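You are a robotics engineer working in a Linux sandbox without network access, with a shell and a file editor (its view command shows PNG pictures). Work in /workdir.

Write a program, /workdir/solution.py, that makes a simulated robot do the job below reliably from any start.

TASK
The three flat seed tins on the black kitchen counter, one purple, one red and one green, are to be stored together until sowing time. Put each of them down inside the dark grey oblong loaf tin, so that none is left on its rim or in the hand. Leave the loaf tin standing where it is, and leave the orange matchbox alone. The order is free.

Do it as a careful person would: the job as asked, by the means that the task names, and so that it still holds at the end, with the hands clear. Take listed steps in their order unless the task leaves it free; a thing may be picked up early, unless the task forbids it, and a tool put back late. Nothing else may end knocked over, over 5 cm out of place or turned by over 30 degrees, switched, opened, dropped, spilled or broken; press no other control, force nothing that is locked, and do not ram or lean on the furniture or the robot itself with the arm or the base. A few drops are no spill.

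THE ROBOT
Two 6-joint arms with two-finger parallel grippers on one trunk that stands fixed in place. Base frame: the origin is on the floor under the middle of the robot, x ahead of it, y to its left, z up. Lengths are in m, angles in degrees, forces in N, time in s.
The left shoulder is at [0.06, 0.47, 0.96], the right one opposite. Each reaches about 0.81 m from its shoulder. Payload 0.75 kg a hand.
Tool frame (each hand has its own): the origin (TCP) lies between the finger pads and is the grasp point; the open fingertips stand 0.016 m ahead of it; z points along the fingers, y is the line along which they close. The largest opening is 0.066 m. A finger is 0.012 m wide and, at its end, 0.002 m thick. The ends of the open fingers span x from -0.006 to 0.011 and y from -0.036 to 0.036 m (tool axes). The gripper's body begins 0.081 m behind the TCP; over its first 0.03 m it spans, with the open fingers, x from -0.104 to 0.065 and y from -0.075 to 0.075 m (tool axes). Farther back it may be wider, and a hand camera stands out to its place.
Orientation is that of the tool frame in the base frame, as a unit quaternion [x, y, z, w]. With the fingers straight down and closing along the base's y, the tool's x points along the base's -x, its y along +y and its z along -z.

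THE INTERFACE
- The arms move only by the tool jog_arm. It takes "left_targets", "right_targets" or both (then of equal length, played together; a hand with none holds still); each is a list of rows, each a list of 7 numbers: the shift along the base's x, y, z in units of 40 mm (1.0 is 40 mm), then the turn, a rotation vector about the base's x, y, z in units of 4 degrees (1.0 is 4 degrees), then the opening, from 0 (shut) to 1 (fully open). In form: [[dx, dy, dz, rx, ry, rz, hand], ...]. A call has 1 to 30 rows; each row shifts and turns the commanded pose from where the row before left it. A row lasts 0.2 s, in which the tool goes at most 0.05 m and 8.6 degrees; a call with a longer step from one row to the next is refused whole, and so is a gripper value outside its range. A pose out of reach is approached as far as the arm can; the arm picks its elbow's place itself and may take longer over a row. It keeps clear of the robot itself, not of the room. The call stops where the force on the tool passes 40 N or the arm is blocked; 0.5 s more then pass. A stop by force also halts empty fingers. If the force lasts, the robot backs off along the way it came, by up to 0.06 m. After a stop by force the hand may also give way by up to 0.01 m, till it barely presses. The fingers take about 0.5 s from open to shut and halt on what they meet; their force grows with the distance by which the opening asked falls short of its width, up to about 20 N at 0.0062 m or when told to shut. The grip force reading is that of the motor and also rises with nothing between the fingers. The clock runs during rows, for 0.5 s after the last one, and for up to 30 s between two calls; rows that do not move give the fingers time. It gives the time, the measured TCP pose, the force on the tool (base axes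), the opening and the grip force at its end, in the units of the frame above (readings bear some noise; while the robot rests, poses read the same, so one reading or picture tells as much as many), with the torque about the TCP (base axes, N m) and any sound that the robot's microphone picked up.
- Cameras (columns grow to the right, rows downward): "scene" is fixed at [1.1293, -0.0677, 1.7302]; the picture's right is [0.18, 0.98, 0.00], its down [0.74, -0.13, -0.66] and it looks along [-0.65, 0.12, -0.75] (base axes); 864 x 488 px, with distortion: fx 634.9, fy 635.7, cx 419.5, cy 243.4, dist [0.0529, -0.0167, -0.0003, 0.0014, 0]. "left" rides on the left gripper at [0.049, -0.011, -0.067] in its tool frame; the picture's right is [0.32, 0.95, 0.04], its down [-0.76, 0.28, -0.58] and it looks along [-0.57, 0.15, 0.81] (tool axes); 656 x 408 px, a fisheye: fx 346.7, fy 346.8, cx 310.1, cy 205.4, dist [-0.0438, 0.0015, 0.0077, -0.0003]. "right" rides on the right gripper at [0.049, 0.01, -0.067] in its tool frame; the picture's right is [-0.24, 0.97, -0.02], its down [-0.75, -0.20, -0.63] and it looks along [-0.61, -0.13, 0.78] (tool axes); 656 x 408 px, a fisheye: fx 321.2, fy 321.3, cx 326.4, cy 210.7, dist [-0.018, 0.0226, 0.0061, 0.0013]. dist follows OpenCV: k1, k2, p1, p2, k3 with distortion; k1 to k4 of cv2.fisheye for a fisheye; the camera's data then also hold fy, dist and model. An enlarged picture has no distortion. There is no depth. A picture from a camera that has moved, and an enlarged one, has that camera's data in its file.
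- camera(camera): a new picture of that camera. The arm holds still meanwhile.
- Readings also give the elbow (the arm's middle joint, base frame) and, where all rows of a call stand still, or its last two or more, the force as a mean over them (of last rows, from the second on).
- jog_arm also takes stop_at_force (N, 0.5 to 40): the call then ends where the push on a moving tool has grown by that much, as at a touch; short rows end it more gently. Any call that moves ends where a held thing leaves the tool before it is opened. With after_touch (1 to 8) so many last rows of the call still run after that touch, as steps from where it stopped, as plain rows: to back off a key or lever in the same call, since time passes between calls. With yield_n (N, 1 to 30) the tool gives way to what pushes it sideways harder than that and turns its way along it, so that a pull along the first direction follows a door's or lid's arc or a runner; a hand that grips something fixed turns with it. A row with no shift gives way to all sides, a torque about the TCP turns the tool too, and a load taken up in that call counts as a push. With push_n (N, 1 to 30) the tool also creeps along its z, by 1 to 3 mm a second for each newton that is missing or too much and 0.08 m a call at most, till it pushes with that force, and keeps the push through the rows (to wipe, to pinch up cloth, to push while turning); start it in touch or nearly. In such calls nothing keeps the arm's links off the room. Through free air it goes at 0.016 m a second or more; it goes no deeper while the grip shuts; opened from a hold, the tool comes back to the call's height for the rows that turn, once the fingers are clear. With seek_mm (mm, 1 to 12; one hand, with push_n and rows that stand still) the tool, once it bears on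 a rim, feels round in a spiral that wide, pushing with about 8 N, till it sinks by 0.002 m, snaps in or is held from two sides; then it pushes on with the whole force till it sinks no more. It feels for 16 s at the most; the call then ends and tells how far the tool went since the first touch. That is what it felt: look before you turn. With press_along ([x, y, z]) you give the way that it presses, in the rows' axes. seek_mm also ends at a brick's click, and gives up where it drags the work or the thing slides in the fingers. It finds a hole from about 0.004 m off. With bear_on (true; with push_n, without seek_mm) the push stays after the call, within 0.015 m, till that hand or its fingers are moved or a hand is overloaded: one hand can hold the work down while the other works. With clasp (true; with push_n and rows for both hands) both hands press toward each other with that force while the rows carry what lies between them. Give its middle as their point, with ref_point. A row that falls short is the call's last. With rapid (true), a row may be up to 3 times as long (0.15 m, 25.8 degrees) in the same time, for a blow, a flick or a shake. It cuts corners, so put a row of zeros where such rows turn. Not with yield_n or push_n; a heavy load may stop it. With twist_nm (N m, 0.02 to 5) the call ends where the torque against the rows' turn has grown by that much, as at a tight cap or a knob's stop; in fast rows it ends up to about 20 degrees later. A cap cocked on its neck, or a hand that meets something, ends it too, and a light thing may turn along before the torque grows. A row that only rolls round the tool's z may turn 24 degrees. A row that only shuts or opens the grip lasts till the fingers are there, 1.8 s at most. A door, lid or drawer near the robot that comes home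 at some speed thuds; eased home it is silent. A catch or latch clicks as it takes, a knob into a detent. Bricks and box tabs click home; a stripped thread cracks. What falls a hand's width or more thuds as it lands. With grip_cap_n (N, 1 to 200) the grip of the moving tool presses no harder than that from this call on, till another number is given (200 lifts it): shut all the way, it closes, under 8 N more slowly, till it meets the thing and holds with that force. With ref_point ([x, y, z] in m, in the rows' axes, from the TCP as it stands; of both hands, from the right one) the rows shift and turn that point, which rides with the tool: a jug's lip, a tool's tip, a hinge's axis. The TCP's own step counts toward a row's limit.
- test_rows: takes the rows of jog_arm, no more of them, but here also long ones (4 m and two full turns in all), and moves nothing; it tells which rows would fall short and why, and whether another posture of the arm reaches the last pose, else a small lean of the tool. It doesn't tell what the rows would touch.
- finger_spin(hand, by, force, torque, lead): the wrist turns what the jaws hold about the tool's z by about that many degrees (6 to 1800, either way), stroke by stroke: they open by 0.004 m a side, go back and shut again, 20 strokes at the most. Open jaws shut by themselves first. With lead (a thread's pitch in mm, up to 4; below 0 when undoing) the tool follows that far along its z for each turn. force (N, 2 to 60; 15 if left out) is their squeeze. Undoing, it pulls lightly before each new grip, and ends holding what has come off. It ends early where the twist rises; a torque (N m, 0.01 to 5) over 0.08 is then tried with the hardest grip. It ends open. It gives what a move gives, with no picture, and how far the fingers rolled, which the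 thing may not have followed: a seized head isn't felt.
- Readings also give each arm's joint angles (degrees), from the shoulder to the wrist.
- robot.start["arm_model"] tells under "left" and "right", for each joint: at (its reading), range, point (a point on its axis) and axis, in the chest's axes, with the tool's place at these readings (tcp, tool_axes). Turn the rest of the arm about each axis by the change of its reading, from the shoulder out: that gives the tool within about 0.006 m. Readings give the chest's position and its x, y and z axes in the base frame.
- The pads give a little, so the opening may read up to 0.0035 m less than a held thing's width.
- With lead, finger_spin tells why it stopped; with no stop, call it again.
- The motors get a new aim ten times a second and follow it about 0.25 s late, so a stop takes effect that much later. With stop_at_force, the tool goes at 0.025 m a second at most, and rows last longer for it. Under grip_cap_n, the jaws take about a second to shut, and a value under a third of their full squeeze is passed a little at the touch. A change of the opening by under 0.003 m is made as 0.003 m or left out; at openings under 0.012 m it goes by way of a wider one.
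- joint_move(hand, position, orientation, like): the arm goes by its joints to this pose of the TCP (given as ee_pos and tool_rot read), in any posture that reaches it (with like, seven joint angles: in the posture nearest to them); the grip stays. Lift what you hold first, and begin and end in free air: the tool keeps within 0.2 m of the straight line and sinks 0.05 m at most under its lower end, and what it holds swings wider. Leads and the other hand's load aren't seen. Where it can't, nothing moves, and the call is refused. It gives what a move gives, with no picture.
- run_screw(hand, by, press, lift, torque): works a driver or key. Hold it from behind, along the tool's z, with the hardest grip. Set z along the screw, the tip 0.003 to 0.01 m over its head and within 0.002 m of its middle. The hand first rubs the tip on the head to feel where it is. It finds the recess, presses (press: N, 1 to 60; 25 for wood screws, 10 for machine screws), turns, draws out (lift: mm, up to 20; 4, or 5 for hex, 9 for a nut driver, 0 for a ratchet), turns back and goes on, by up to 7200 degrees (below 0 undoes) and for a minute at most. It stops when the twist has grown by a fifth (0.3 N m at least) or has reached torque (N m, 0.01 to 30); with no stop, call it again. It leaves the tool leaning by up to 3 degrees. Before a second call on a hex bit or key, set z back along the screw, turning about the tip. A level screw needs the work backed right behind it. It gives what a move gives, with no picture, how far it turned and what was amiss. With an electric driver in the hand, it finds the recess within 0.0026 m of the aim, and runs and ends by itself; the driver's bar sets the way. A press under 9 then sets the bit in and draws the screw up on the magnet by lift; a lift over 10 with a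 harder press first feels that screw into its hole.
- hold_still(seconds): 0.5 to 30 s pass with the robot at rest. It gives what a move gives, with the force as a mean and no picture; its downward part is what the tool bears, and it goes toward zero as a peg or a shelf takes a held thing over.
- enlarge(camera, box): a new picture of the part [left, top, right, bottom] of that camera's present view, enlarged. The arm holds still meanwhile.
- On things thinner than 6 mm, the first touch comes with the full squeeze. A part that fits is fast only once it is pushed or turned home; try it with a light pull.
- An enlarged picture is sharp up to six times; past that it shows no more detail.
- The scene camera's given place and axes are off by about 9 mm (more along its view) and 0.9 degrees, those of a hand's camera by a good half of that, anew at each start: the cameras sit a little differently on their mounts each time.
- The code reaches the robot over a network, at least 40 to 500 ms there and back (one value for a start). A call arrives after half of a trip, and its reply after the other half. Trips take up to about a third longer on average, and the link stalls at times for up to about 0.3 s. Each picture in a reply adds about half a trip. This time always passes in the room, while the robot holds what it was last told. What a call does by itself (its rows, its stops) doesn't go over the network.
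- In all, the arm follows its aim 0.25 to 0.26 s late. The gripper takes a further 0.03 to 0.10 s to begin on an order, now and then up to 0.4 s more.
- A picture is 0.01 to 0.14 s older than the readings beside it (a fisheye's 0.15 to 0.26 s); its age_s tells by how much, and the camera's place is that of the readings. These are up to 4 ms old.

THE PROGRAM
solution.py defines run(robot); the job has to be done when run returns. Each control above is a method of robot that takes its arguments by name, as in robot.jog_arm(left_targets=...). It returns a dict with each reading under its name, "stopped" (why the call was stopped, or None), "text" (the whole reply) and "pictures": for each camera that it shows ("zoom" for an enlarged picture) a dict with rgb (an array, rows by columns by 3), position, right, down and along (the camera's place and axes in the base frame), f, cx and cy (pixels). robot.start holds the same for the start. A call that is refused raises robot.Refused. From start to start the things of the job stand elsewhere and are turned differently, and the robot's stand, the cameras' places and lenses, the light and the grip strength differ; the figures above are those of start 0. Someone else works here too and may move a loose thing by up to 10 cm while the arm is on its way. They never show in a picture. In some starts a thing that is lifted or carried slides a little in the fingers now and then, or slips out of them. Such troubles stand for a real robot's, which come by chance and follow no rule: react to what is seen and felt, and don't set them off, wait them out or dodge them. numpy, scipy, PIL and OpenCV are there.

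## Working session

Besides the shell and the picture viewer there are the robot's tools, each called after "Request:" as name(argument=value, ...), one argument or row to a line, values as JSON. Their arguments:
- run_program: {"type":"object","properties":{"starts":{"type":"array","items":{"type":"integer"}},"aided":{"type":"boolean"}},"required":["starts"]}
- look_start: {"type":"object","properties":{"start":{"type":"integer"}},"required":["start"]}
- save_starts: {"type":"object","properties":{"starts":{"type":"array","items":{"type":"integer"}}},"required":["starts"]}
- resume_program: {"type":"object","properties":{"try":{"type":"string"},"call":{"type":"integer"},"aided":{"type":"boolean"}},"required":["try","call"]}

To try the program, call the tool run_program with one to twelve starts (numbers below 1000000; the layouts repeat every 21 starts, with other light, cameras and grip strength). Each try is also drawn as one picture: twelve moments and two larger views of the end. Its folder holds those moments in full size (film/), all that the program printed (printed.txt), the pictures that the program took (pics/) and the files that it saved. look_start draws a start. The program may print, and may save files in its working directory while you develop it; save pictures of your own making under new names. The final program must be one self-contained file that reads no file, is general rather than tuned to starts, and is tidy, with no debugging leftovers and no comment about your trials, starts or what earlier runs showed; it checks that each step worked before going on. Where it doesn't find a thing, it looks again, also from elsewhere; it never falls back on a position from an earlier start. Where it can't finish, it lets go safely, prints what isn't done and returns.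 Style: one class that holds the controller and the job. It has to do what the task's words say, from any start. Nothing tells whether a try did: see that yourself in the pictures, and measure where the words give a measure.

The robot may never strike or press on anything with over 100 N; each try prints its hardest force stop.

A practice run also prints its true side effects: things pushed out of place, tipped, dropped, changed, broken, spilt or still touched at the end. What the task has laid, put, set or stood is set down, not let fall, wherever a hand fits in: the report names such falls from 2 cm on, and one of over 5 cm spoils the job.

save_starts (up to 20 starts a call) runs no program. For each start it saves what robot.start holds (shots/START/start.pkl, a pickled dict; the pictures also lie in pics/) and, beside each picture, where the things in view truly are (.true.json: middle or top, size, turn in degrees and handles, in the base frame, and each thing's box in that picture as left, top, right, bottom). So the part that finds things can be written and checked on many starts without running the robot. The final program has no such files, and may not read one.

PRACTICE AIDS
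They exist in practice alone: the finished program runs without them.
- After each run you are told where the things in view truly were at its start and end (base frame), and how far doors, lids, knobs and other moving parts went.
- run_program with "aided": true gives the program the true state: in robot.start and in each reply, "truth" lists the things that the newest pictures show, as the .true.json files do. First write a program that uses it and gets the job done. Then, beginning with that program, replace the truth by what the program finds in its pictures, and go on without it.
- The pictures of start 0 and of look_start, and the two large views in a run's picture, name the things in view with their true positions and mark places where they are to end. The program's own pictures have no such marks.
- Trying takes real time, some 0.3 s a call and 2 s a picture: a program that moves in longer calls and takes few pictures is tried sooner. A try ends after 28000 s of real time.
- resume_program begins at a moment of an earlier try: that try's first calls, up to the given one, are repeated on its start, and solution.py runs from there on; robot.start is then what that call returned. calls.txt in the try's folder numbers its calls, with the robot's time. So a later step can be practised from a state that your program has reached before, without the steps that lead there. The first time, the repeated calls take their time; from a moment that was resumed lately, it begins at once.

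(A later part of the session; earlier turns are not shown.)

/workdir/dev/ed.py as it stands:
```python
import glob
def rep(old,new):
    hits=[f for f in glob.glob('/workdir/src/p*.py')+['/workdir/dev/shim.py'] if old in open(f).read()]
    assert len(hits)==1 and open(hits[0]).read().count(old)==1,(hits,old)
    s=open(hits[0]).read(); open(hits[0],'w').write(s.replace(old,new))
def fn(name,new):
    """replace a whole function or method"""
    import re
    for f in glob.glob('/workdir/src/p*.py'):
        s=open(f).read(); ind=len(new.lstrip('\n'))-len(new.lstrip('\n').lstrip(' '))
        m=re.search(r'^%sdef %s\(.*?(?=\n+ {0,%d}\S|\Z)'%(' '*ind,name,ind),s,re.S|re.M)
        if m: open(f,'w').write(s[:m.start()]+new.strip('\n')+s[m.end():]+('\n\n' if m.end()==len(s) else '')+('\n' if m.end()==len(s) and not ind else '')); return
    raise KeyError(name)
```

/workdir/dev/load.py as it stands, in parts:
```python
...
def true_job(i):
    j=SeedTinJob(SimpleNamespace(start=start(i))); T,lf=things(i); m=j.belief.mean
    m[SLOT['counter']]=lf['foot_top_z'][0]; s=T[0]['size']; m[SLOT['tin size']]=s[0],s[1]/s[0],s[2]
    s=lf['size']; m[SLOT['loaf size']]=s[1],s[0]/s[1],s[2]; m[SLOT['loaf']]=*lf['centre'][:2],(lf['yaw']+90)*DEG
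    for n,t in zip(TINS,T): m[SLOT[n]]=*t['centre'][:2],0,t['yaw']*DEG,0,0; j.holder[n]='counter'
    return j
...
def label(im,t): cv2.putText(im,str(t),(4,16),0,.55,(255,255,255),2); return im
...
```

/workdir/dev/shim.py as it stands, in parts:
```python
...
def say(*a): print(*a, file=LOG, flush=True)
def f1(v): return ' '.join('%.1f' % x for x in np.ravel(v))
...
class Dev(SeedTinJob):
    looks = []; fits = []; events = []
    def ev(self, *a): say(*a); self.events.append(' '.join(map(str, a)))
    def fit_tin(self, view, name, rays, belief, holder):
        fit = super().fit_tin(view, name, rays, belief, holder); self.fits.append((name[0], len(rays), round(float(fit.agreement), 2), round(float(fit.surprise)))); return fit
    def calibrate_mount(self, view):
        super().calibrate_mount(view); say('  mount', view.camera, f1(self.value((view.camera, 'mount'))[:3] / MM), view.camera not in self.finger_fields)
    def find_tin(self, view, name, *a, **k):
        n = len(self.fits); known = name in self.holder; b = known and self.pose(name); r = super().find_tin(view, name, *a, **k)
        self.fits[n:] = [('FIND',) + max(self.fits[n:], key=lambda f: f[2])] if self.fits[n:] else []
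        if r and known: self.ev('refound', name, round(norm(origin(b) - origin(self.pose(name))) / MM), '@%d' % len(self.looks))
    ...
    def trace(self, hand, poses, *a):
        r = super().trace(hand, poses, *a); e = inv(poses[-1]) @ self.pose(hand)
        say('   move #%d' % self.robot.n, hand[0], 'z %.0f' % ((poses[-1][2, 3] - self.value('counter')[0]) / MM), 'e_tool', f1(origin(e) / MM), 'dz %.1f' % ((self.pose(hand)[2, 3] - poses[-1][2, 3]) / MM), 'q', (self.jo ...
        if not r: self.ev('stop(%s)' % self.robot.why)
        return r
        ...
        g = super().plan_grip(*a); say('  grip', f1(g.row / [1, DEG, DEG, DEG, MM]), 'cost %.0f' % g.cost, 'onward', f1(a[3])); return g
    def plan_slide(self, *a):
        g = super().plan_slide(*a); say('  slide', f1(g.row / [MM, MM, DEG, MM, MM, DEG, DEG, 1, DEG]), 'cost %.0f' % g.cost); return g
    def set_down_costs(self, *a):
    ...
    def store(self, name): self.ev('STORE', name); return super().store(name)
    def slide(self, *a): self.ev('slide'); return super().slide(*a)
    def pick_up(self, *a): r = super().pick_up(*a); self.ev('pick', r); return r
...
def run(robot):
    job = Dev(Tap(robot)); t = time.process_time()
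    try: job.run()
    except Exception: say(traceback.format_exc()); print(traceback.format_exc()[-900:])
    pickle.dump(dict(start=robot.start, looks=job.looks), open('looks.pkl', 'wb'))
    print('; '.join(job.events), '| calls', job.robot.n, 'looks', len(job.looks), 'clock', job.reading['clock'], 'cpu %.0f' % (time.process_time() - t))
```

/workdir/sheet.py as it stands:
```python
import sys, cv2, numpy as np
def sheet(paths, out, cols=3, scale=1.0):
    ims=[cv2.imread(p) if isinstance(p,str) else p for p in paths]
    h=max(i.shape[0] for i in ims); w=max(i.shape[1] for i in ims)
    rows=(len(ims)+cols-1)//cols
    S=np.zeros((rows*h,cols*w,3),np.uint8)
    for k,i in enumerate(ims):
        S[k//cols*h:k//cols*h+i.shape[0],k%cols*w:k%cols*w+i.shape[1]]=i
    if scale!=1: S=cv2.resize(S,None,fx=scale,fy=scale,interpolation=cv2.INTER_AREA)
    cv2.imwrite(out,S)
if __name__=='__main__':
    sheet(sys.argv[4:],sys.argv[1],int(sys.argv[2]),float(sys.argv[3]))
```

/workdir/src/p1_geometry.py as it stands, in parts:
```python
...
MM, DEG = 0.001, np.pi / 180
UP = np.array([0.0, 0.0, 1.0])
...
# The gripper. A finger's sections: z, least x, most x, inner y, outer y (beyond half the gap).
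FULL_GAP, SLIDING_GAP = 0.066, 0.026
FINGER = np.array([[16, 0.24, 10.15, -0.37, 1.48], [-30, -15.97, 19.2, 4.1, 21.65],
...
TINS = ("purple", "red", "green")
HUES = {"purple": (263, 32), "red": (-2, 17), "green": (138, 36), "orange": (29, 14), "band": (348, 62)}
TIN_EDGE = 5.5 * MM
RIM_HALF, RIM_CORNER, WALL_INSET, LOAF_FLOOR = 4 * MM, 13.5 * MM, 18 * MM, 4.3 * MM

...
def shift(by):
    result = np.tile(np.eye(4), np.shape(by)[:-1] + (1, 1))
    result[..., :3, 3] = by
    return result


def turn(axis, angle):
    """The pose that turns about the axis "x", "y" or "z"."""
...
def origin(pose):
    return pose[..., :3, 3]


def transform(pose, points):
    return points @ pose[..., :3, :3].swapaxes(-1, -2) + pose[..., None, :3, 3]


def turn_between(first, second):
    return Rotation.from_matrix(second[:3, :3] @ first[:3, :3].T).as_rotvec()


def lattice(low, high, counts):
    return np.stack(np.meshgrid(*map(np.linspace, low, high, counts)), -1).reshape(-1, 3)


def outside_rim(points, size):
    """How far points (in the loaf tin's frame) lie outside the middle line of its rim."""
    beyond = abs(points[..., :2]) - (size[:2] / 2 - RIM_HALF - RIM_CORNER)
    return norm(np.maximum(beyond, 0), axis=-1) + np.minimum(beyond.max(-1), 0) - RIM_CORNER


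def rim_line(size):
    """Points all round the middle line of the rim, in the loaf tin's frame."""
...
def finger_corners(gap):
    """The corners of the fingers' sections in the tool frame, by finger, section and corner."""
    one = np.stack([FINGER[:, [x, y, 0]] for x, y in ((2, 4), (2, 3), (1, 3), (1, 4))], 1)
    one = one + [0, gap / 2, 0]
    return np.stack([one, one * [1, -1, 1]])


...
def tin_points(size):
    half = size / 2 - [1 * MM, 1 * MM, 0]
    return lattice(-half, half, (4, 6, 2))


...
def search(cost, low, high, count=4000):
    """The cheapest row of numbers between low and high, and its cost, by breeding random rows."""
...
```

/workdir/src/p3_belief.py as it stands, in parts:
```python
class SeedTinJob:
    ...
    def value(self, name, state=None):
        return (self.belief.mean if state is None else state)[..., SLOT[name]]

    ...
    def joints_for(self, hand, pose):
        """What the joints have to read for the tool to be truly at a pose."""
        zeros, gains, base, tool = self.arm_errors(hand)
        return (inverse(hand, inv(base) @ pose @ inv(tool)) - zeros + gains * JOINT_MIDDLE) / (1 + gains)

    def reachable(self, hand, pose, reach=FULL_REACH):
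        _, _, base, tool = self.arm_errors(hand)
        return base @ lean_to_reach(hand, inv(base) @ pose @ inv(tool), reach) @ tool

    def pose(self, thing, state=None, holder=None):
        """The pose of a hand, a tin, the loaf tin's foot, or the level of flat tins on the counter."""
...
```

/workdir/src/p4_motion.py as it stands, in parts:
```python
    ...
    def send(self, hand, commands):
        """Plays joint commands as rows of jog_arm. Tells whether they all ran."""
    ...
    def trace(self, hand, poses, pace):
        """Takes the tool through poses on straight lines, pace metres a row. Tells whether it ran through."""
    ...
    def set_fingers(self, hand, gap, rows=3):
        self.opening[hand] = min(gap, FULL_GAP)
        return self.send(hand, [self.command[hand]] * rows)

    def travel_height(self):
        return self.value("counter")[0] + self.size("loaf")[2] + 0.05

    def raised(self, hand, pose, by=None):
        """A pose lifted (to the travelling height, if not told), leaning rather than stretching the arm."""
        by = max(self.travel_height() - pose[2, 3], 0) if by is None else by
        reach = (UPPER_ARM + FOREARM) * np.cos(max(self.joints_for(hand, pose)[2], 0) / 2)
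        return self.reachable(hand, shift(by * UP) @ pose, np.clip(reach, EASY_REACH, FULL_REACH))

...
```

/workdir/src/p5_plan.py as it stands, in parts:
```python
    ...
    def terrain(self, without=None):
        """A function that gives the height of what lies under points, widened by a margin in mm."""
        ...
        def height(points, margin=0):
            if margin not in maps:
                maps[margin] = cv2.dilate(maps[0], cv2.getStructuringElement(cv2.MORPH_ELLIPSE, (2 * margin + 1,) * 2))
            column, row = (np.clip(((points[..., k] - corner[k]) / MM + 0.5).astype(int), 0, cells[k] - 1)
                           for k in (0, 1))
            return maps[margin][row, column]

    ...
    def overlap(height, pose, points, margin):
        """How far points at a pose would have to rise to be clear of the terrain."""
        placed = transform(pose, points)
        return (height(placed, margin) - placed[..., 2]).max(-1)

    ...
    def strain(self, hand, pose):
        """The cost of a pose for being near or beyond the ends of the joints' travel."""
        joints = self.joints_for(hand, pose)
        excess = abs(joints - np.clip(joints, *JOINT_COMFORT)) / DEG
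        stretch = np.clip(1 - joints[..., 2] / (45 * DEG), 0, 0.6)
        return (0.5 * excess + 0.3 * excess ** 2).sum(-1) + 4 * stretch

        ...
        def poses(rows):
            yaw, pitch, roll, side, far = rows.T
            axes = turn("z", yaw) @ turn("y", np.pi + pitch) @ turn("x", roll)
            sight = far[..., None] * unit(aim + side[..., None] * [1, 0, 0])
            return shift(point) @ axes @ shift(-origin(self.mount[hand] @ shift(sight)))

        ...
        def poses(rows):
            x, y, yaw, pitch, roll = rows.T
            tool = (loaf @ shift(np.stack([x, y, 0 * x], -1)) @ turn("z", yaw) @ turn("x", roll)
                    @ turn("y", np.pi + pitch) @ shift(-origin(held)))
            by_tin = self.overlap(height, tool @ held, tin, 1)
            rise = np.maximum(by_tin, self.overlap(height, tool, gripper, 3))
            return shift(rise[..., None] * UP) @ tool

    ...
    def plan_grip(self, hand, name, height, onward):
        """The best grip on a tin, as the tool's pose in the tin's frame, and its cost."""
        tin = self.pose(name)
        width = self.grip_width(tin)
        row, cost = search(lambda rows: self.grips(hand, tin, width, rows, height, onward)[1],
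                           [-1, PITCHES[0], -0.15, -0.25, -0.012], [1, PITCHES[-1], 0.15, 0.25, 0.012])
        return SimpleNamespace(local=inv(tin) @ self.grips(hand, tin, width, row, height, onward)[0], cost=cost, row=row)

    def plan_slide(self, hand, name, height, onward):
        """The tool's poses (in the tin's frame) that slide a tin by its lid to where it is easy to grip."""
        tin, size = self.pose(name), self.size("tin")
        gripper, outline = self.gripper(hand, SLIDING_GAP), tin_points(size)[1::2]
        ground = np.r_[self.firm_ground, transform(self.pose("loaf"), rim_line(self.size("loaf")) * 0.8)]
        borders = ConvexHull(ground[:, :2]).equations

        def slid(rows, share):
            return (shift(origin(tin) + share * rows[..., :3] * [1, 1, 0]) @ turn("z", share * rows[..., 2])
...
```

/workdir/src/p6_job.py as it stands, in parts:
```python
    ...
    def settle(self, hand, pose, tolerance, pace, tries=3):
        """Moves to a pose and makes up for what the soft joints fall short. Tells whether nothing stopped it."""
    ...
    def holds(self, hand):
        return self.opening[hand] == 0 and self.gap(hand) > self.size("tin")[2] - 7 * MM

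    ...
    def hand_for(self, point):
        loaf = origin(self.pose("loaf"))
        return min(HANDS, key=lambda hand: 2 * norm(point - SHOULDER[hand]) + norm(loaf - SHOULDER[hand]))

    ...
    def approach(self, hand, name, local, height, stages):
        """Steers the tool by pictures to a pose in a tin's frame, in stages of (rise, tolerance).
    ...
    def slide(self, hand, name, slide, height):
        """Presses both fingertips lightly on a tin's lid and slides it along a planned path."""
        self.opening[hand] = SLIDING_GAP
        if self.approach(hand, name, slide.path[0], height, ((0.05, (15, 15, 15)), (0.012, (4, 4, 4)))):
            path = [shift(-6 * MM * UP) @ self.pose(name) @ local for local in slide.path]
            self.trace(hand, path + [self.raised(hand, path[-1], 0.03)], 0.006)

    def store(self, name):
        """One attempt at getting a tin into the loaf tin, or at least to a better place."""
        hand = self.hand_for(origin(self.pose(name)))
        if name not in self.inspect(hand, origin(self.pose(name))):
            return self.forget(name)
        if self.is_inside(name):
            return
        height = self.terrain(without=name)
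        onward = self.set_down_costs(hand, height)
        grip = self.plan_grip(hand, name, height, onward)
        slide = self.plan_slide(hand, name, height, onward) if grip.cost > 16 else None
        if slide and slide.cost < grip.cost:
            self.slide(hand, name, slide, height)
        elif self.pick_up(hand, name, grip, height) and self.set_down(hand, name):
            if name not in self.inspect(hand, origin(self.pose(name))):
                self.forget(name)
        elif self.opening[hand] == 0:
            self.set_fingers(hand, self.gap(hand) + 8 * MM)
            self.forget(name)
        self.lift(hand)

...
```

```bash
cd /workdir && cat > /tmp/e.py <<'E'
exec(open('/workdir/dev/ed.py').read())
rep("FULL_GAP, SLIDING_GAP = 0.066, 0.026","FULL_GAP, PUSHING_GAP = 0.066, 0.004")
rep("TIN_EDGE = 5.5 * MM\n","TIN_EDGE, FRICTION_RADIUS = 5.5 * MM, 38 * MM\n")
fn('plan_slide','''
    def pushes(self, tin, rows):
        """The poses of a tin and of the tool through pushes with shut fingers, by step and row;
        rows: which side, place along it, slant and length of the push, the tool's yaw, pitch and roll."""
        side, place, slant, length, yaw, pitch, roll = rows.T
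        size, face = self.size("tin"), turn("z", np.floor(side) * np.pi / 2)
        depth, half, _ = abs(size / 2 @ face[:, :3, :3]).T
        contact, force = np.c_[depth, place * (half - 8 * MM), 0 * side], -turn("z", slant)[:, :3, 0]
        way = np.linspace(0, length, 5)
        swing = turn("z", way / 2 * np.cross(contact, force)[:, 2] / FRICTION_RADIUS ** 2)
        moved = tin @ face @ swing @ shift(way[..., None] * force) @ swing
        axes = turn("z", yaw) @ turn("y", np.pi + pitch) @ turn("x", roll)
        tip, root = (transform(axes, finger_corners(PUSHING_GAP)[:, k].reshape(-1, 3)) for k in (0, 1))
        level = tip[..., 2].min(1)[:, None] * UP + (size[2] / 2 - 4 * MM) * UP
        upper = tip + (root - tip) * ((level[:, None] + 0.3 * size - tip) / np.maximum(root - tip, 9 * MM))[..., 2:]
        middle, outward = upper.mean(1) * [1, 1, 0] + level, moved[0, :, :3, 0]
        bulge = ((middle[:, None] - np.concatenate([tip, upper], 1)) * outward[:, None]).sum(-1).max(1)
        places = origin(moved @ shift(contact + bulge[:, None] * [1, 0, 0]))
        return moved @ inv(face), shift(np.r_[places[:1] + 7 * MM * outward, places] - middle) @ axes

    def plan_push(self, hand, name, height, onward):
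        """The tool's poses (in the tin's frame) that push a tin to where it is easy to grip, and their cost."""
        tin, size = self.pose(name), self.size("tin")
        gripper, outline = self.gripper(hand, PUSHING_GAP), tin_points(size)[1::2]
        ground = np.r_[self.firm_ground, transform(self.pose("loaf"), rim_line(self.size("loaf")) * 0.8)]
        borders, whole = ConvexHull(ground[:, :2]).equations, self.terrain()

        def cost(rows):
            tins, tools = self.pushes(tin, rows[:, :7])
            grip = np.pad(rows[:, 7:], ((0, 0), (0, 3)))
            grips = [np.minimum(self.grips(hand, end, size[0], grip, height, onward)[1], 2000) for end in tins[-2:]]
            hits = [self.overlap(whole, tools[0], gripper, 3), *self.overlap(height, tools[1::2], gripper, 5),
                    *self.overlap(height, tins[2::2], outline, 1)]
            spin = np.ptp(self.joints_for(hand, tools[::5])[..., 5], axis=0)
            unknown = np.maximum((tins[-1, :, :2, 3] @ borders[:, :2].T + borders[:, 2]).max(1), 0)
            return (40 * np.log1p((0.3 * grips[0] + 0.7 * grips[1]) / 40) + self.strain(hand, tools[::5]).sum(0)
                    + 3 * np.maximum(np.add(hits, 2 * MM), 0).sum(0) / MM + 100 * (spin > np.pi) + unknown / MM
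                    + 40 * rows[:, 3] + 6 * rows[:, 2] ** 2 + 6 * (rows[:, 5:7] ** 2).sum(1))

        row, total = search(cost, [0, -1, -0.5, 0.015, -np.pi, -0.9, -0.6, -1, -0.55],
                            [4, 1, 0.5, 0.1, np.pi, 0.9, 0.6, 1, 0.55], 12000)
        return SimpleNamespace(path=inv(tin) @ self.pushes(tin, row[None, :7])[1][:, 0], cost=total, row=row)
''')
fn('slide','''
    def push(self, hand, name, push, height):
        """Lowers the shut fingers beside a tin and pushes it along a planned path."""
        if self.approach(hand, name, push.path[0], height, [(0.045, (15, 15, 15))]):
            start, *path = self.pose(name) @ push.path
            self.set_fingers(hand, PUSHING_GAP)
            if all(self.settle(hand, self.raised(hand, start, rise), (3, 3, 2.5), 0.005) for rise in (0.02, 0)):
                self.trace(hand, path, 0.004)
''')
rep('''        slide = self.plan_slide(hand, name, height, onward) if grip.cost > 16 else None
        if slide and slide.cost < grip.cost:
            self.slide(hand, name, slide, height)''','''        push = self.plan_push(hand, name, height, onward) if grip.cost > 20 else None
        if push and push.cost < grip.cost:
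            self.push(hand, name, push, height)''')
fn('travel_height','''
    def travel_height(self, hand):
        return self.value("counter")[0] + self.size("loaf")[2] + (0.075 if self.holds(hand) else 0.05)
''')
import glob
for f in glob.glob('/workdir/src/p*.py'):
    s=open(f).read(); open(f,'w').write(s.replace('self.travel_height()','self.travel_height(hand)'))
rep('''    def plan_slide(self, *a):
        g = super().plan_slide(*a); say('  slide', f1(g.row / [MM, MM, DEG, MM, MM, DEG, DEG, 1, DEG]), 'cost %.0f' % g.cost); return g''',
'''    def plan_push(self, hand, name, *a):
        g = super().plan_push(hand, name, *a); t = self.pose(name); e = self.pushes(t, g.row[None, :7])[0][-1, 0]
        say('  push', f1(g.row / [1, 1, DEG, MM, DEG, DEG, DEG, 1, DEG]), 'cost %.0f' % g.cost, 'expect', f1((origin(e) - origin(t))[:2] / MM), f1(turn_between(t, e)[2] / DEG)); return g''')
rep("    def slide(self, *a): self.ev('slide'); return super().slide(*a)","    def push(self, *a): self.ev('slide'); return super().push(*a)")
rep("""        r = super().trace(hand, poses, *a); e = inv(poses[-1]) @ self.pose(hand)
""","""        q0 = self.joints[hand]; goal = self.joints_for(hand, self.reachable(hand, poses[-1])); h0 = self.heading[hand].copy(); es = self.extra_sag[hand].copy(); fr = self.friction[hand].copy()
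        r = super().trace(hand, poses, *a); e = inv(poses[-1]) @ self.pose(hand)
        self.moves.append(dict(n=self.robot.n, hand=hand, q0=q0, goal=goal, q=self.joints[hand], h0=h0, h=self.heading[hand].copy(), cmd=self.cmds, ok=r, es=es, fr=fr, e=origin(self.pose(hand)) - origin(poses[-1]), F=self.reading[hand + '_wrist_force'], holds=self.holds(hand)))
""")
rep("    looks = []; fits = []; events = []\n","    looks = []; fits = []; events = []; moves = []\n    def send(self, hand, commands): self.cmds = np.array(commands); return super().send(hand, commands)\n")
rep("looks=job.looks), open","looks=job.looks, moves=job.moves), open")
E
python3 /tmp/e.py && cat dev/t_plan.py
```

```text
exec(open('dev/load.py').read())
for i in map(int,sys.argv[1:]):
    j=true_job(i)
    def hand_for(n): return min(HANDS,key=lambda h:2*norm(origin(j.pose(n))-SHOULDER[h])+norm(origin(j.pose('loaf'))-SHOULDER[h]))
    for n in sorted(TINS,key=lambda n:norm(origin(j.pose('loaf'))-SHOULDER[hand_for(n)])):
        t=time.time(); h=hand_for(n); H=j.terrain(n); on=j.set_down_costs(h,H); g=j.plan_grip(h,n,H,on)
        held=shift(PINCH)@turn('y',-g.row[1])@shift([-g.row[4],0,0])@turn('z',np.pi/2)
        p=j.plan_set_down(h,held,H); pl=p.pose@held; sup=H(origin(pl)); hh=j.size('tin')[2]
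        print(i,n[0],h[0],'grip',g.row[1:]/[DEG,DEG,DEG,MM],round(g.cost),'on',on.round().astype(int),'| put',(p.row/[MM,MM,DEG,DEG,DEG]).round().astype(int),round(p.cost),'fall',round((pl[2,3]-hh/2-sup)*1e3),'sup',round((sup-j.value('counter')[0])*1e3),'tilt',round(np.arccos(abs(pl[2,2]))/DEG),'t',round(time.time()-t,1))
        j.hand_over(n,'loaf',shift([*origin(pl)[:2],sup+hh/2])@turn('z',np.arctan2(pl[1,0],pl[0,0])),.01,.1)
```

```bash
cd /workdir && cat > dev/t_push.py <<'E'
exec(open('dev/load.py').read())
def draw(j,h,n,p,txt):
    c=origin(j.pose(n)); H=j.terrain(); N=320
    g=lattice(c+[.16,.16,0],c-[.16,.16,0],(N,N,1)); im=np.clip((H(g)-j.value('counter')[0])/.08*200+30,0,255).reshape(N,N).T.astype(np.uint8)
    im=cv2.cvtColor(np.ascontiguousarray(im),cv2.COLOR_GRAY2BGR)
    px=lambda P: np.round((c[:2]+.16-P[...,:2])[...,::-1]*1000).astype(np.int32)
    tins,tools=j.pushes(j.pose(n),p.row[None,:7]); lv=j.value('counter')[0]
    for t,col in ((tins[0,0],(255,0,0)),(tins[-1,0],(0,255,0))): cv2.polylines(im,[cv2.convexHull(px(transform(t,tin_points(j.size('tin')))))],True,col,1)
    for t,col in ((tools[0,0],(0,0,255)),(tools[-1,0],(0,255,255))):
        P=transform(t,j.gripper(h,PUSHING_GAP))
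        for q in P[P[:,2]<lv+.075]: cv2.circle(im,tuple(map(int,px(q))),2 if q[2]<lv+.018 else 0,col,-1)
    return label(im,txt)
if __name__=='__main__':
  ims=[]
  for i in map(int,sys.argv[1:]):
    j=true_job(i)
    for n in TINS: j.firm_ground.extend(transform(j.pose(n),tin_points(j.size('tin'))))
    for n in TINS:
        h=j.hand_for(origin(j.pose(n))); H=j.terrain(n); on=np.zeros(7); g=j.plan_grip(h,n,H,on)
        if g.cost>14:
            t=time.time(); p=j.plan_push(h,n,H,on); print(i,n,h,'grip',round(g.cost),'push',round(p.cost),p.row/[1,1,DEG,MM,DEG,DEG,DEG,1,DEG],round(time.time()-t,1))
            ims.append(draw(j,h,n,p,f'{i}{n[0]} {g.cost:.0f}>{p.cost:.0f}'))
  sheet(ims,'pics/a.png',4,1)
E
python3 dev/t_push.py $(seq 0 20)
```

```text
0 green left grip 32 push 5 [ 3.6 -1.  16.8 24.7 67.3  4.3 17.7  0.9 31.5] 1.6
4 red right grip 1290 push 10 [  1.5   0.7   5.6  95.4  -0.2 -36.2 -23.9  -0.4 -17.8] 1.6
5 red right grip 246 push 7 [  2.3   0.4  -6.1  55.   40.8 -34.9  -0.4  -0.2 -21.4] 1.7
6 red right grip 17 push 4 [  1.6  -1.   14.7  35.8 168.   11.    8.7  -0.7  28.1] 1.7
6 green left grip 17 push 3 [  3.3  -1.   22.7  25.5  40.2  -4.    8.5  -0.3 -27.2] 1.7
8 green right grip 40 push 75 [  1.1   0.3  11.5  15.   53.  -30.8  32.7  -0.9  31.5] 1.6
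12 red right grip 359 push 4 [  3.1  -0.3 -27.5  37.4 -93.3   9.7  -3.7   0.9  16.9] 1.7
17 red right grip 73 push 4 [  1.5   1.  -17.7  30.1 130.9   0.6  17.   -0.2  31.5] 1.5
```

View /workdir/pics/a.png

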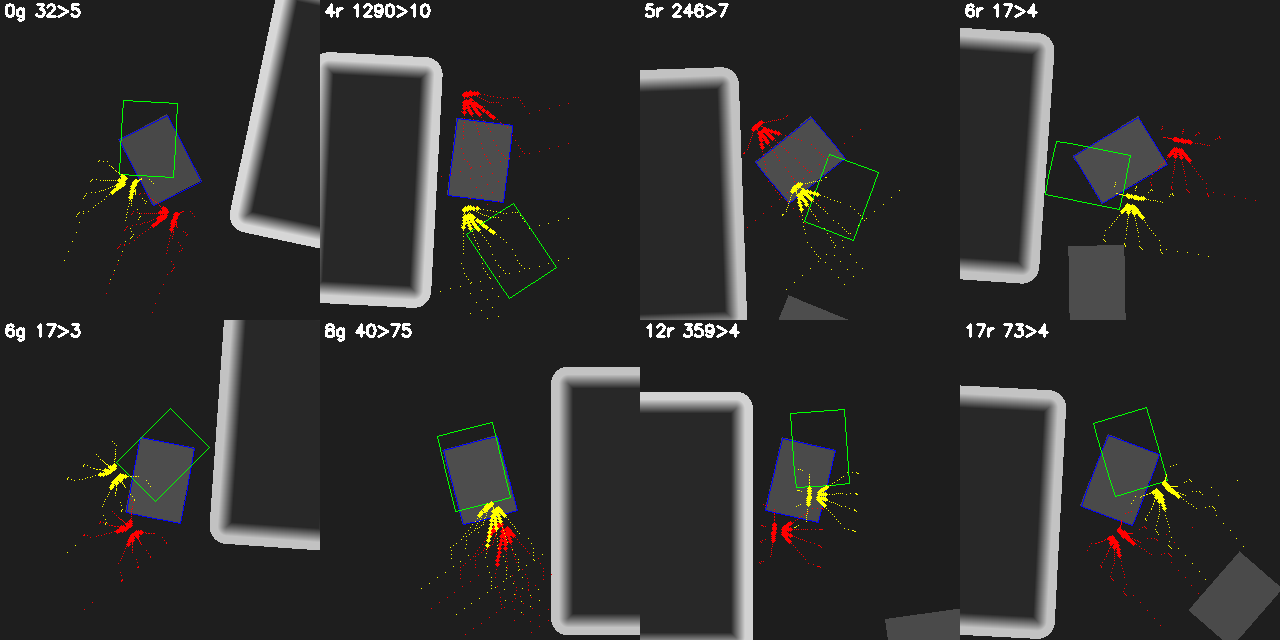

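```bash
cd /workdir && python3 -c "
import json
for t in json.load(open('shots/8/pics/000_scene.true.json'))['things']: print(t)
" | cut -c1-330; python3 dev/t_plan.py $(seq 0 20) | sed 's/grip.*| put//' | awk '{printf "%s%s", $0, (NR%3?"  ||  ":"\n")}' | sed 's/ t [0-9.]*//g; s/  */ /g'
```

```text
{'name': 'seed tin', 'centre': [0.385, -0.337, 0.928], 'size': [0.058, 0.079, 0.019], 'yaw': 6.0, 'tilt': 0, 'foot_top_z': [0.919, 0.938], 'box': [167, 250, 223, 286]}
{'name': 'loaf tin', 'top': [0.528, -0.149, 0.923], 'size': [0.223, 0.093], 'yaw': -180.0}
{'name': 'seed tin', 'centre': [0.604, -0.293, 0.928], 'size': [0.058, 0.079, 0.019], 'yaw': 146.0, 'tilt': 0, 'foot_top_z': [0.919, 0.938], 'box': [153, 365, 223, 428]}
{'name': 'seed tin', 'centre': [0.549, -0.007, 0.928], 'size': [0.058, 0.079, 0.019], 'yaw': 105.0, 'tilt': 0, 'foot_top_z': [0.919, 0.938], 'box': [366, 336, 414, 394]}
{'name': 'loaf tin', 'centre': [0.528, -0.149, 0.952], 'size': [0.27, 0.141, 0.066], 'yaw': -180.0, 'tilt': 0, 'foot_top_z': [0.919, 0.985], 'box': [224, 254, 348, 428]}
{'name': 'mug', 'centre': [0.625, 0.604, 0.963], 'size': [0.117, 0.078, 0.088], 'yaw': 130.0, 'tilt': 0, 'foot_top_z': [0.919, 1.007], 'handles': [[0.592, 0.643, 0.969]], 'box': [785, 389, 884, 472]}
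0 p r [ 2 -52 -2 22 5] 8 fall 7 sup 4 tilt 8 || 0 r r [ -5 -56 -3 29 2] 8 fall 0 sup 21 tilt 2 || 0 g l [ 19 -62 -105 51 7] 46 fall 14 sup 38 tilt 28
1 p r [ -2 57 -13 15 0] -2 fall 0 sup 4 tilt 0 || 1 r r [ 4 -61 179 0 0] -1 fall 0 sup 4 tilt 0 || 1 g r [ -2 48 -27 12 1] 5 fall 0 sup 21 tilt 1
2 g l [ -4 -50 180 15 0] -1 fall 0 sup 4 tilt 0 || 2 p r [ 1 23 -5 15 10] 5 fall 4 sup 4 tilt 10 || 2 r r [ -7 -49 -1 27 0] 6 fall 0 sup 22 tilt 0
3 p r [ 0 -48 171 -16 -1] 3 fall 1 sup 4 tilt 2 || 3 r r [ -5 -52 -5 28 0] 7 fall 0 sup 23 tilt 0 || 3 g l [ 0 -56 32 -40 0] 25 fall 1 sup 42 tilt 2
4 g l [ 5 -3 180 22 -32] 30 fall 17 sup 4 tilt 33 || 4 p r [ 3 -15 -13 33 17] 15 fall 5 sup 23 tilt 18 || 4 r r [ 3 -37 157 -38 -10] 26 fall 2 sup 42 tilt 14
5 p r [ -8 -56 -5 28 0] 1 fall 0 sup 4 tilt 0 || 5 r r [ 1 -72 -67 23 0] 7 fall 1 sup 23 tilt 9 || 5 g l [ -9 -74 41 -37 0] 22 fall 0 sup 42 tilt 0
6 p r [ 0 -35 165 -25 -11] 10 fall 8 sup 4 tilt 11 || 6 r r [ -7 -51 -3 38 2] 8 fall 1 sup 23 tilt 3 || 6 g l [ 2 -63 55 -38 0] 22 fall 0 sup 42 tilt 0
7 p r [ 3 -51 -180 0 0] -1 fall 0 sup 4 tilt 0 || 7 r r [-2 19 -7 15 2] 1 fall 1 sup 4 tilt 2 || 7 g l [ -2 -33 12 -34 12] 19 fall 9 sup 21 tilt 14
8 p r [ -7 -64 0 0 0] -1 fall 0 sup 4 tilt 0 || 8 r r [ -1 30 -15 15 0] 0 fall 0 sup 4 tilt 0 || 8 g r [ -3 53 -88 30 -1] 5 fall 0 sup 23 tilt 3
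9 p r [ 1 -22 -18 34 15] 46 fall 24 sup 4 tilt 16 || 9 r r [ 1 -21 -19 37 14] 17 fall 8 sup 22 tilt 14 || 9 g l [ 4 -43 58 -44 1] 28 fall 4 sup 40 tilt 20
10 g l [ 7 -56 -180 28 0] 1 fall 0 sup 4 tilt 0 || 10 p r [ -1 -57 -5 28 0] 7 fall 0 sup 23 tilt 0 || 10 r r [ 3 -68 -53 30 0] 22 fall 0 sup 42 tilt 0
11 g l [ 7 -42 180 27 0] 1 fall 2 sup 4 tilt 4 || 11 p r [ -2 -27 -27 43 12] 23 fall 11 sup 22 tilt 13 || 11 r r [ 4 -51 139 -40 -2] 24 fall 0 sup 40 tilt 3
12 p r [ 2 -56 -5 15 0] -1 fall 0 sup 4 tilt 0 || 12 r r [ -1 -75 -88 9 0] 6 fall 0 sup 22 tilt 2 || 12 g l [ -12 -66 -172 30 0] 22 fall 0 sup 40 tilt 2
13 g l [ -3 -53 -179 15 0] 0 fall 0 sup 4 tilt 0 || 13 p r [ 6 -36 -13 29 14] 15 fall 6 sup 21 tilt 14 || 13 r r [ 4 -57 150 -31 0] 25 fall 1 sup 38 tilt 3
14 g l [ 5 49 -180 -15 0] 0 fall 0 sup 4 tilt 0 || 14 p r [ 6 50 179 28 0] 7 fall 0 sup 23 tilt 0 || 14 r r [ 4 64 100 34 0] 22 fall 0 sup 42 tilt 0
15 p l [ 2 57 -175 11 0] -1 fall 0 sup 4 tilt 0 || 15 r l [ -7 -22 -179 -17 0] 1 fall 2 sup 4 tilt 4 || 15 g l [ 0 -43 -108 -11 2] 5 fall 1 sup 23 tilt 2
16 p r [ 0 -38 -179 14 0] -1 fall 1 sup 4 tilt 0 || 16 r r [ 0 42 -179 0 -1] 0 fall 1 sup 4 tilt 1 || 16 g r [ 4 -47 180 27 0] 6 fall 2 sup 22 tilt 4
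17 g l [ -1 -54 179 15 0] -1 fall 0 sup 4 tilt 0 || 17 p r [ 3 -48 -7 28 3] 10 fall 2 sup 22 tilt 3 || 17 r r [ 11 -61 0 24 12] 27 fall 4 sup 40 tilt 14
18 g l [ 1 -13 -170 29 -21] 14 fall 10 sup 4 tilt 21 || 18 p r [ 2 -34 -17 33 13] 12 fall 4 sup 21 tilt 14 || 18 r r [ 5 -55 146 -39 -1] 23 fall 0 sup 38 tilt 1
19 p r [ -1 -54 -179 0 0] -1 fall 0 sup 4 tilt 0 || 19 r r [ 0 33 -8 15 0] -1 fall 0 sup 4 tilt 0 || 19 g l [ 8 -51 -179 36 0] 10 fall 2 sup 23 tilt 4
20 p r [ 0 33 179 -15 0] -1 fall 0 sup 4 tilt 0 || 20 r r [ 0 -42 -180 -15 0] 0 fall 0 sup 4 tilt 0 || 20 g r [-4 30 0 27 0] 6 fall 1 sup 23 tilt 1
```

```bash
cd /workdir && cat > /tmp/e.py <<'E'
exec(open('/workdir/dev/ed.py').read())
fn('plan_set_down','''
    def plan_set_down(self, hand, held, height, near=None):
        """The tool pose at which a tin (at held in the tool frame) rests in the loaf tin, and its cost.
        Low, flat places are cheap, and so are those that leave floor free at the end nearer the robot."""
        loaf, size, tin_size = self.pose("loaf"), self.size("loaf"), self.size("tin")
        gripper, tin = self.gripper(hand, abs(held[1, :3]).round() @ tin_size + 5 * MM), tin_points(tin_size)
        floor, first = loaf[2, 3] + LOAF_FLOOR, "loaf" not in self.holder.values()

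        def poses(rows):
            x, y, yaw, pitch, roll = rows.T
            tool = (loaf @ shift(np.stack([x, y, 0 * x], -1)) @ turn("z", yaw) @ turn("x", roll)
                    @ turn("y", np.pi + pitch) @ shift(-origin(held)))
            by_tin = self.overlap(height, tool @ held, tin, 1)
            rise = np.maximum(by_tin, self.overlap(height, tool, gripper, 3))
            return shift(rise[..., None] * UP) @ tool

        def cost(rows):
            tool = poses(rows)
            placed = tool @ held
            corners = transform(inv(loaf) @ placed, tin)
            support = height(origin(placed)[:, None] + lattice([-0.006] * 3, [0.006] * 3, (2, 2, 1))).min(1)
            underside = (placed[:, 2, 3] - tin_size[2] / 2 + loaf[2, 3] + corners[..., 2].min(1)) / 2
            fall, pile = np.maximum(underside - support, 0) / MM, (support - floor) / tin_size[2]
            beyond = outside_rim(corners, size).max(1) + RIM_HALF + 6 * MM
            room = (corners[..., 1] * np.sign(loaf[0, 1])).min(1) + size[1] / 2 - RIM_HALF - WALL_INSET
            cramped = np.clip((tin_size[1] - room) / 0.04, 0, 1)
            return (self.strain(hand, tool) + 0.6 * fall + 0.05 * fall ** 2 + 4 * pile + 5 * pile ** 2
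                    + 10 * np.maximum(beyond, 0) / MM + 25 * (1 - abs(placed[:, 2, 2]))
                    + 3 * (1 + tool[:, 2, 2]) - 30 * abs(rows[:, 1]) + 25 * first * cramped)

        bound = np.array([0.025, size[1] / 2 - 0.04, np.pi, 0.9, 0.7])
        if near is None:
            row, total = search(cost, -bound, bound)
        else:
            bound = np.array([0.008, 0.01, 0.1, 0.1, 0.1])
            row, total = search(lambda rows: cost(rows) + 2 * norm((rows - near.row) / bound, axis=1),
                                near.row - bound, near.row + bound, 1200)
        return SimpleNamespace(pose=poses(row), cost=total, row=row)
''')
E
python3 /tmp/e.py; nproc
cat > dev/plan_all.sh <<'E'
#!/bin/bash
cd /workdir; export OMP_NUM_THREADS=1 OPENBLAS_NUM_THREADS=1
seq 0 20 | xargs -P 4 -I{} sh -c 'python3 dev/t_plan.py {} > /tmp/plan_{}.txt'
for i in $(seq 0 20); do cat /tmp/plan_$i.txt; done | sed 's/grip.*| put//' | awk '{printf "%s%s", $0, (NR%3?" | ":"\n")}' | sed 's/ t [0-9.]*//g; s/  */ /g; s/fall /f/g; s/sup /s/g; s/tilt /t/g'
E
chmod +x dev/plan_all.sh; time dev/plan_all.sh
```

```text
2
0 p r [-6 -1 -5 29 14] 6 f7 s4 t14 | 0 r r [ -6 -21 -6 35 10] 11 f4 s21 t11 | 0 g l [ -13 -41 -112 52 -7] 51 f22 s38 t28
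1 p r [ -2 48 -13 15 0] -1 f0 s4 t0 | 1 r r [ -4 -61 -180 0 0] -2 f0 s4 t0 | 1 g r [ 7 -68 10 12 0] 7 f0 s21 t0
2 g l [ -4 -1 -179 15 -2] 2 f1 s4 t2 | 2 p r [ 8 -20 -8 15 12] 10 f3 s22 t19 | 2 r r [-10 58 -4 20 20] 23 f26 s4 t40
3 p r [ 1 1 0 15 17] 7 f8 s4 t17 | 3 r r [ -1 -20 -29 28 10] 9 f2 s23 t10 | 3 g l [ -5 -37 -158 44 -7] 30 f7 s42 t17
4 g l [ 3 4 180 17 -37] 16 f16 s4 t37 | 4 p r [ 3 -14 -16 35 16] 12 f6 s23 t18 | 4 r r [ 4 -36 155 -45 -8] 30 f5 s42 t18
5 p r [ -4 -3 -11 28 13] 5 f6 s4 t13 | 5 r r [ -4 -69 -92 30 -7] 5 f12 s4 t17 | 5 g l [-11 -52 12 -33 5] 11 f4 s23 t8
6 p r [ 3 10 -12 28 20] 7 f9 s4 t20 | 6 r r [ 3 -11 -23 38 15] 10 f4 s23 t15 | 6 g l [ 4 -34 -146 45 -3] 28 f2 s42 t6
7 p r [-1 2 -6 15 0] 0 f0 s4 t0 | 7 r r [ -1 -18 172 -14 -1] 9 f0 s21 t1 | 7 g l [ -7 -37 14 -39 9] 29 f5 s38 t14
8 p r [ -2 10 -17 15 0] 0 f0 s4 t0 | 8 r r [ -2 -67 13 13 -3] -1 f1 s4 t3 | 8 g r [-13 -71 -1 29 -4] 7 f3 s23 t6
9 p r [ 3 11 -16 29 36] 20 f21 s4 t39 | 9 r r [ 1 4 -23 40 19] 15 f10 s22 t23 | 9 g l [ 0 -16 -147 47 -17] 34 f10 s40 t28
10 g l [ 6 -2 -173 28 -11] 5 f5 s4 t11 | 10 p r [ 3 -57 180 -23 -4] 10 f15 s4 t23 | 10 r r [-11 -58 -1 39 0] 8 f0 s23 t0
11 g l [ 8 -3 -179 29 -3] 3 f5 s4 t7 | 11 p r [ -4 -23 -33 43 13] 17 f13 s22 t31 | 11 r r [ 5 -51 142 -43 -2] 29 f2 s40 t5
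12 p r [-6 -5 -3 28 4] 1 f2 s4 t4 | 12 r r [ 3 -65 132 -9 -1] 5 f11 s4 t17 | 12 g l [ 4 -60 180 30 -2] 9 f1 s22 t3
13 g l [ -6 -2 180 15 -7] 3 f3 s4 t7 | 13 p r [ 5 -14 -16 33 17] 13 f9 s21 t25 | 13 r r [ 7 -34 164 -37 -17] 30 f6 s38 t19
14 g l [ 5 3 -180 -15 7] 3 f3 s4 t7 | 14 p r [ -4 22 160 28 11] 10 f6 s23 t17 | 14 r r [ -9 43 169 32 2] 27 f1 s42 t3
15 p l [ 0 -28 15 11 0] -1 f0 s4 t0 | 15 r l [ -7 55 -180 -17 0] -1 f2 s4 t3 | 15 g l [ 1 73 -90 6 0] 7 f1 s23 t3
16 p r [ 0 -35 180 15 1] -1 f1 s4 t1 | 16 r r [ 0 50 180 0 -2] -1 f1 s4 t2 | 16 g r [ 4 -33 -180 28 3] 8 f2 s22 t6
17 g l [ -1 9 -170 15 -4] 2 f2 s4 t4 | 17 p r [ 5 -12 -16 34 14] 12 f9 s22 t23 | 17 r r [ 7 -35 -11 36 12] 30 f8 s40 t21
18 g l [ -2 5 -165 31 -23] 10 f12 s4 t24 | 18 p r [ 7 -8 152 -39 -19] 15 f11 s21 t30 | 18 r r [ 7 -30 -29 42 9] 30 f6 s38 t17
19 p r [-1 16 -9 15 0] 0 f0 s4 t0 | 19 r r [ -2 -55 180 0 0] -2 f0 s4 t0 | 19 g l [ 8 -53 -179 36 0] 10 f2 s23 t4
20 p r [ 0 32 180 -15 -1] -1 f1 s4 t1 | 20 r r [ 0 -43 179 -15 0] -1 f0 s4 t0 | 20 g r [-3 30 2 24 4] 8 f2 s23 t6
real	0m46.609s
user	1m23.635s
sys	0m4.455s
```

```bash
cd /workdir && python3 -c "
exec(open('/workdir/dev/ed.py').read())
rep('np.clip((tin_size[1] - room) / 0.04, 0, 1)','np.interp(room - tin_size[1], [0.01, 0.025, 0.05], [1, 0.3, 0])')
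" && dev/plan_all.sh
```

```text
0 p r [-2 51 -9 31 28] 11 f13 s4 t28 | 0 r r [ -6 -17 -5 31 15] 7 f11 s4 t16 | 0 g l [ -16 -27 -137 51 -11] 66 f38 s21 t77
1 p r [ 2 52 -8 15 1] -1 f0 s4 t1 | 1 r r [ 3 -61 0 0 0] -2 f0 s4 t0 | 1 g r [ -4 -70 19 12 0] 7 f0 s21 t0
2 g l [ -4 51 -177 16 -9] 3 f5 s4 t9 | 2 p r [ -3 -52 2 15 0] -1 f0 s4 t0 | 2 r r [ -8 -51 -1 23 0] 8 f1 s22 t2
3 p r [ -2 58 -10 29 25] 8 f11 s4 t25 | 3 r r [ -4 -29 -3 26 8] 2 f5 s4 t8 | 3 g l [ 2 -32 -161 41 -12] 19 f14 s23 t18
4 g l [ -1 59 -159 39 -40] 21 f21 s4 t41 | 4 p r [ -1 -12 -12 32 20] 16 f19 s4 t26 | 4 r r [ -3 -16 128 -45 -10] 16 f12 s23 t19
5 p r [ 7 48 -13 29 24] 8 f10 s4 t24 | 5 r r [ 11 -58 -1 16 6] 2 f3 s4 t6 | 5 g l [ 3 -59 -177 37 -3] 10 f4 s23 t9
6 p r [ 1 60 -17 37 27] 13 f17 s4 t29 | 6 r r [ -3 -44 -5 30 8] 5 f10 s4 t13 | 6 g l [ -1 -32 -160 36 -10] 12 f6 s23 t11
7 p r [ 0 53 -7 15 6] 1 f2 s4 t6 | 7 r r [ -1 -52 180 0 0] -2 f0 s4 t0 | 7 g l [ 6 -39 6 -37 8] 15 f9 s21 t12
8 p r [-5 51 -8 27 3] 0 f2 s4 t3 | 8 r r [ -1 -64 2 13 0] -2 f0 s4 t0 | 8 g r [-13 70 -76 29 -1] 7 f1 s23 t5
9 p r [ 2 -23 -17 34 15] 48 f25 s4 t37 | 9 r r [ 0 -22 -18 36 14] 14 f7 s22 t14 | 9 g l [ -5 -39 -114 44 -7] 33 f9 s40 t22
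10 g l [ 1 55 -159 31 -24] 9 f11 s4 t24 | 10 p r [ -7 -55 178 -28 0] 1 f0 s4 t0 | 10 r r [ -3 -58 -1 32 1] 9 f1 s23 t1
11 g l [ 6 56 -175 30 -12] 4 f8 s4 t13 | 11 p r [ 0 3 -22 38 35] 16 f15 s4 t35 | 11 r r [ -2 -6 -20 45 23] 15 f7 s22 t24
12 p r [-5 49 -8 28 12] 3 f6 s4 t12 | 12 r r [ -6 -62 1 7 0] -1 f0 s4 t0 | 12 g l [ 9 -60 -179 35 0] 9 f0 s22 t0
13 g l [ 4 52 -175 27 -15] 4 f7 s4 t15 | 13 p r [ 6 32 -24 39 32] 15 f9 s21 t34 | 13 r r [ 5 -41 -13 31 8] 28 f28 s4 t48
14 g l [ 2 -50 3 17 -17] 5 f8 s4 t17 | 14 p r [ -4 38 176 15 11] 2 f4 s4 t11 | 14 r r [ 7 42 174 31 7] 8 f2 s23 t7
15 p l [ -1 -56 -168 -14 3] 0 f2 s4 t3 | 15 r l [ -7 55 180 -17 0] -1 f2 s4 t4 | 15 g l [ 3 73 -90 7 1] 7 f1 s23 t2
16 p r [ 0 -62 179 2 10] 2 f6 s4 t10 | 16 r r [ 0 49 180 4 -1] -1 f1 s4 t1 | 16 g r [ 3 -53 179 28 4] 8 f3 s22 t7
17 g l [ 1 59 -172 24 -12] 3 f5 s4 t12 | 17 p r [ 5 -38 173 -26 -12] 9 f13 s4 t16 | 17 r r [ 10 -49 -3 31 8] 10 f6 s22 t15
18 g l [ 2 57 -158 42 -37] 16 f17 s4 t37 | 18 p r [ 0 -9 -12 32 26] 11 f12 s4 t26 | 18 r r [ 7 -31 161 -36 -12] 13 f7 s21 t15
19 p r [ 2 55 -7 15 7] 1 f3 s4 t7 | 19 r r [ -2 -54 180 0 0] -2 f0 s4 t0 | 19 g l [ 8 -53 -179 36 0] 10 f2 s23 t4
20 p r [ 0 62 180 0 -12] 2 f6 s4 t12 | 20 r r [ 0 -43 180 -15 0] -1 f0 s4 t0 | 20 g r [ 4 -46 179 21 -4] 8 f4 s23 t9
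```

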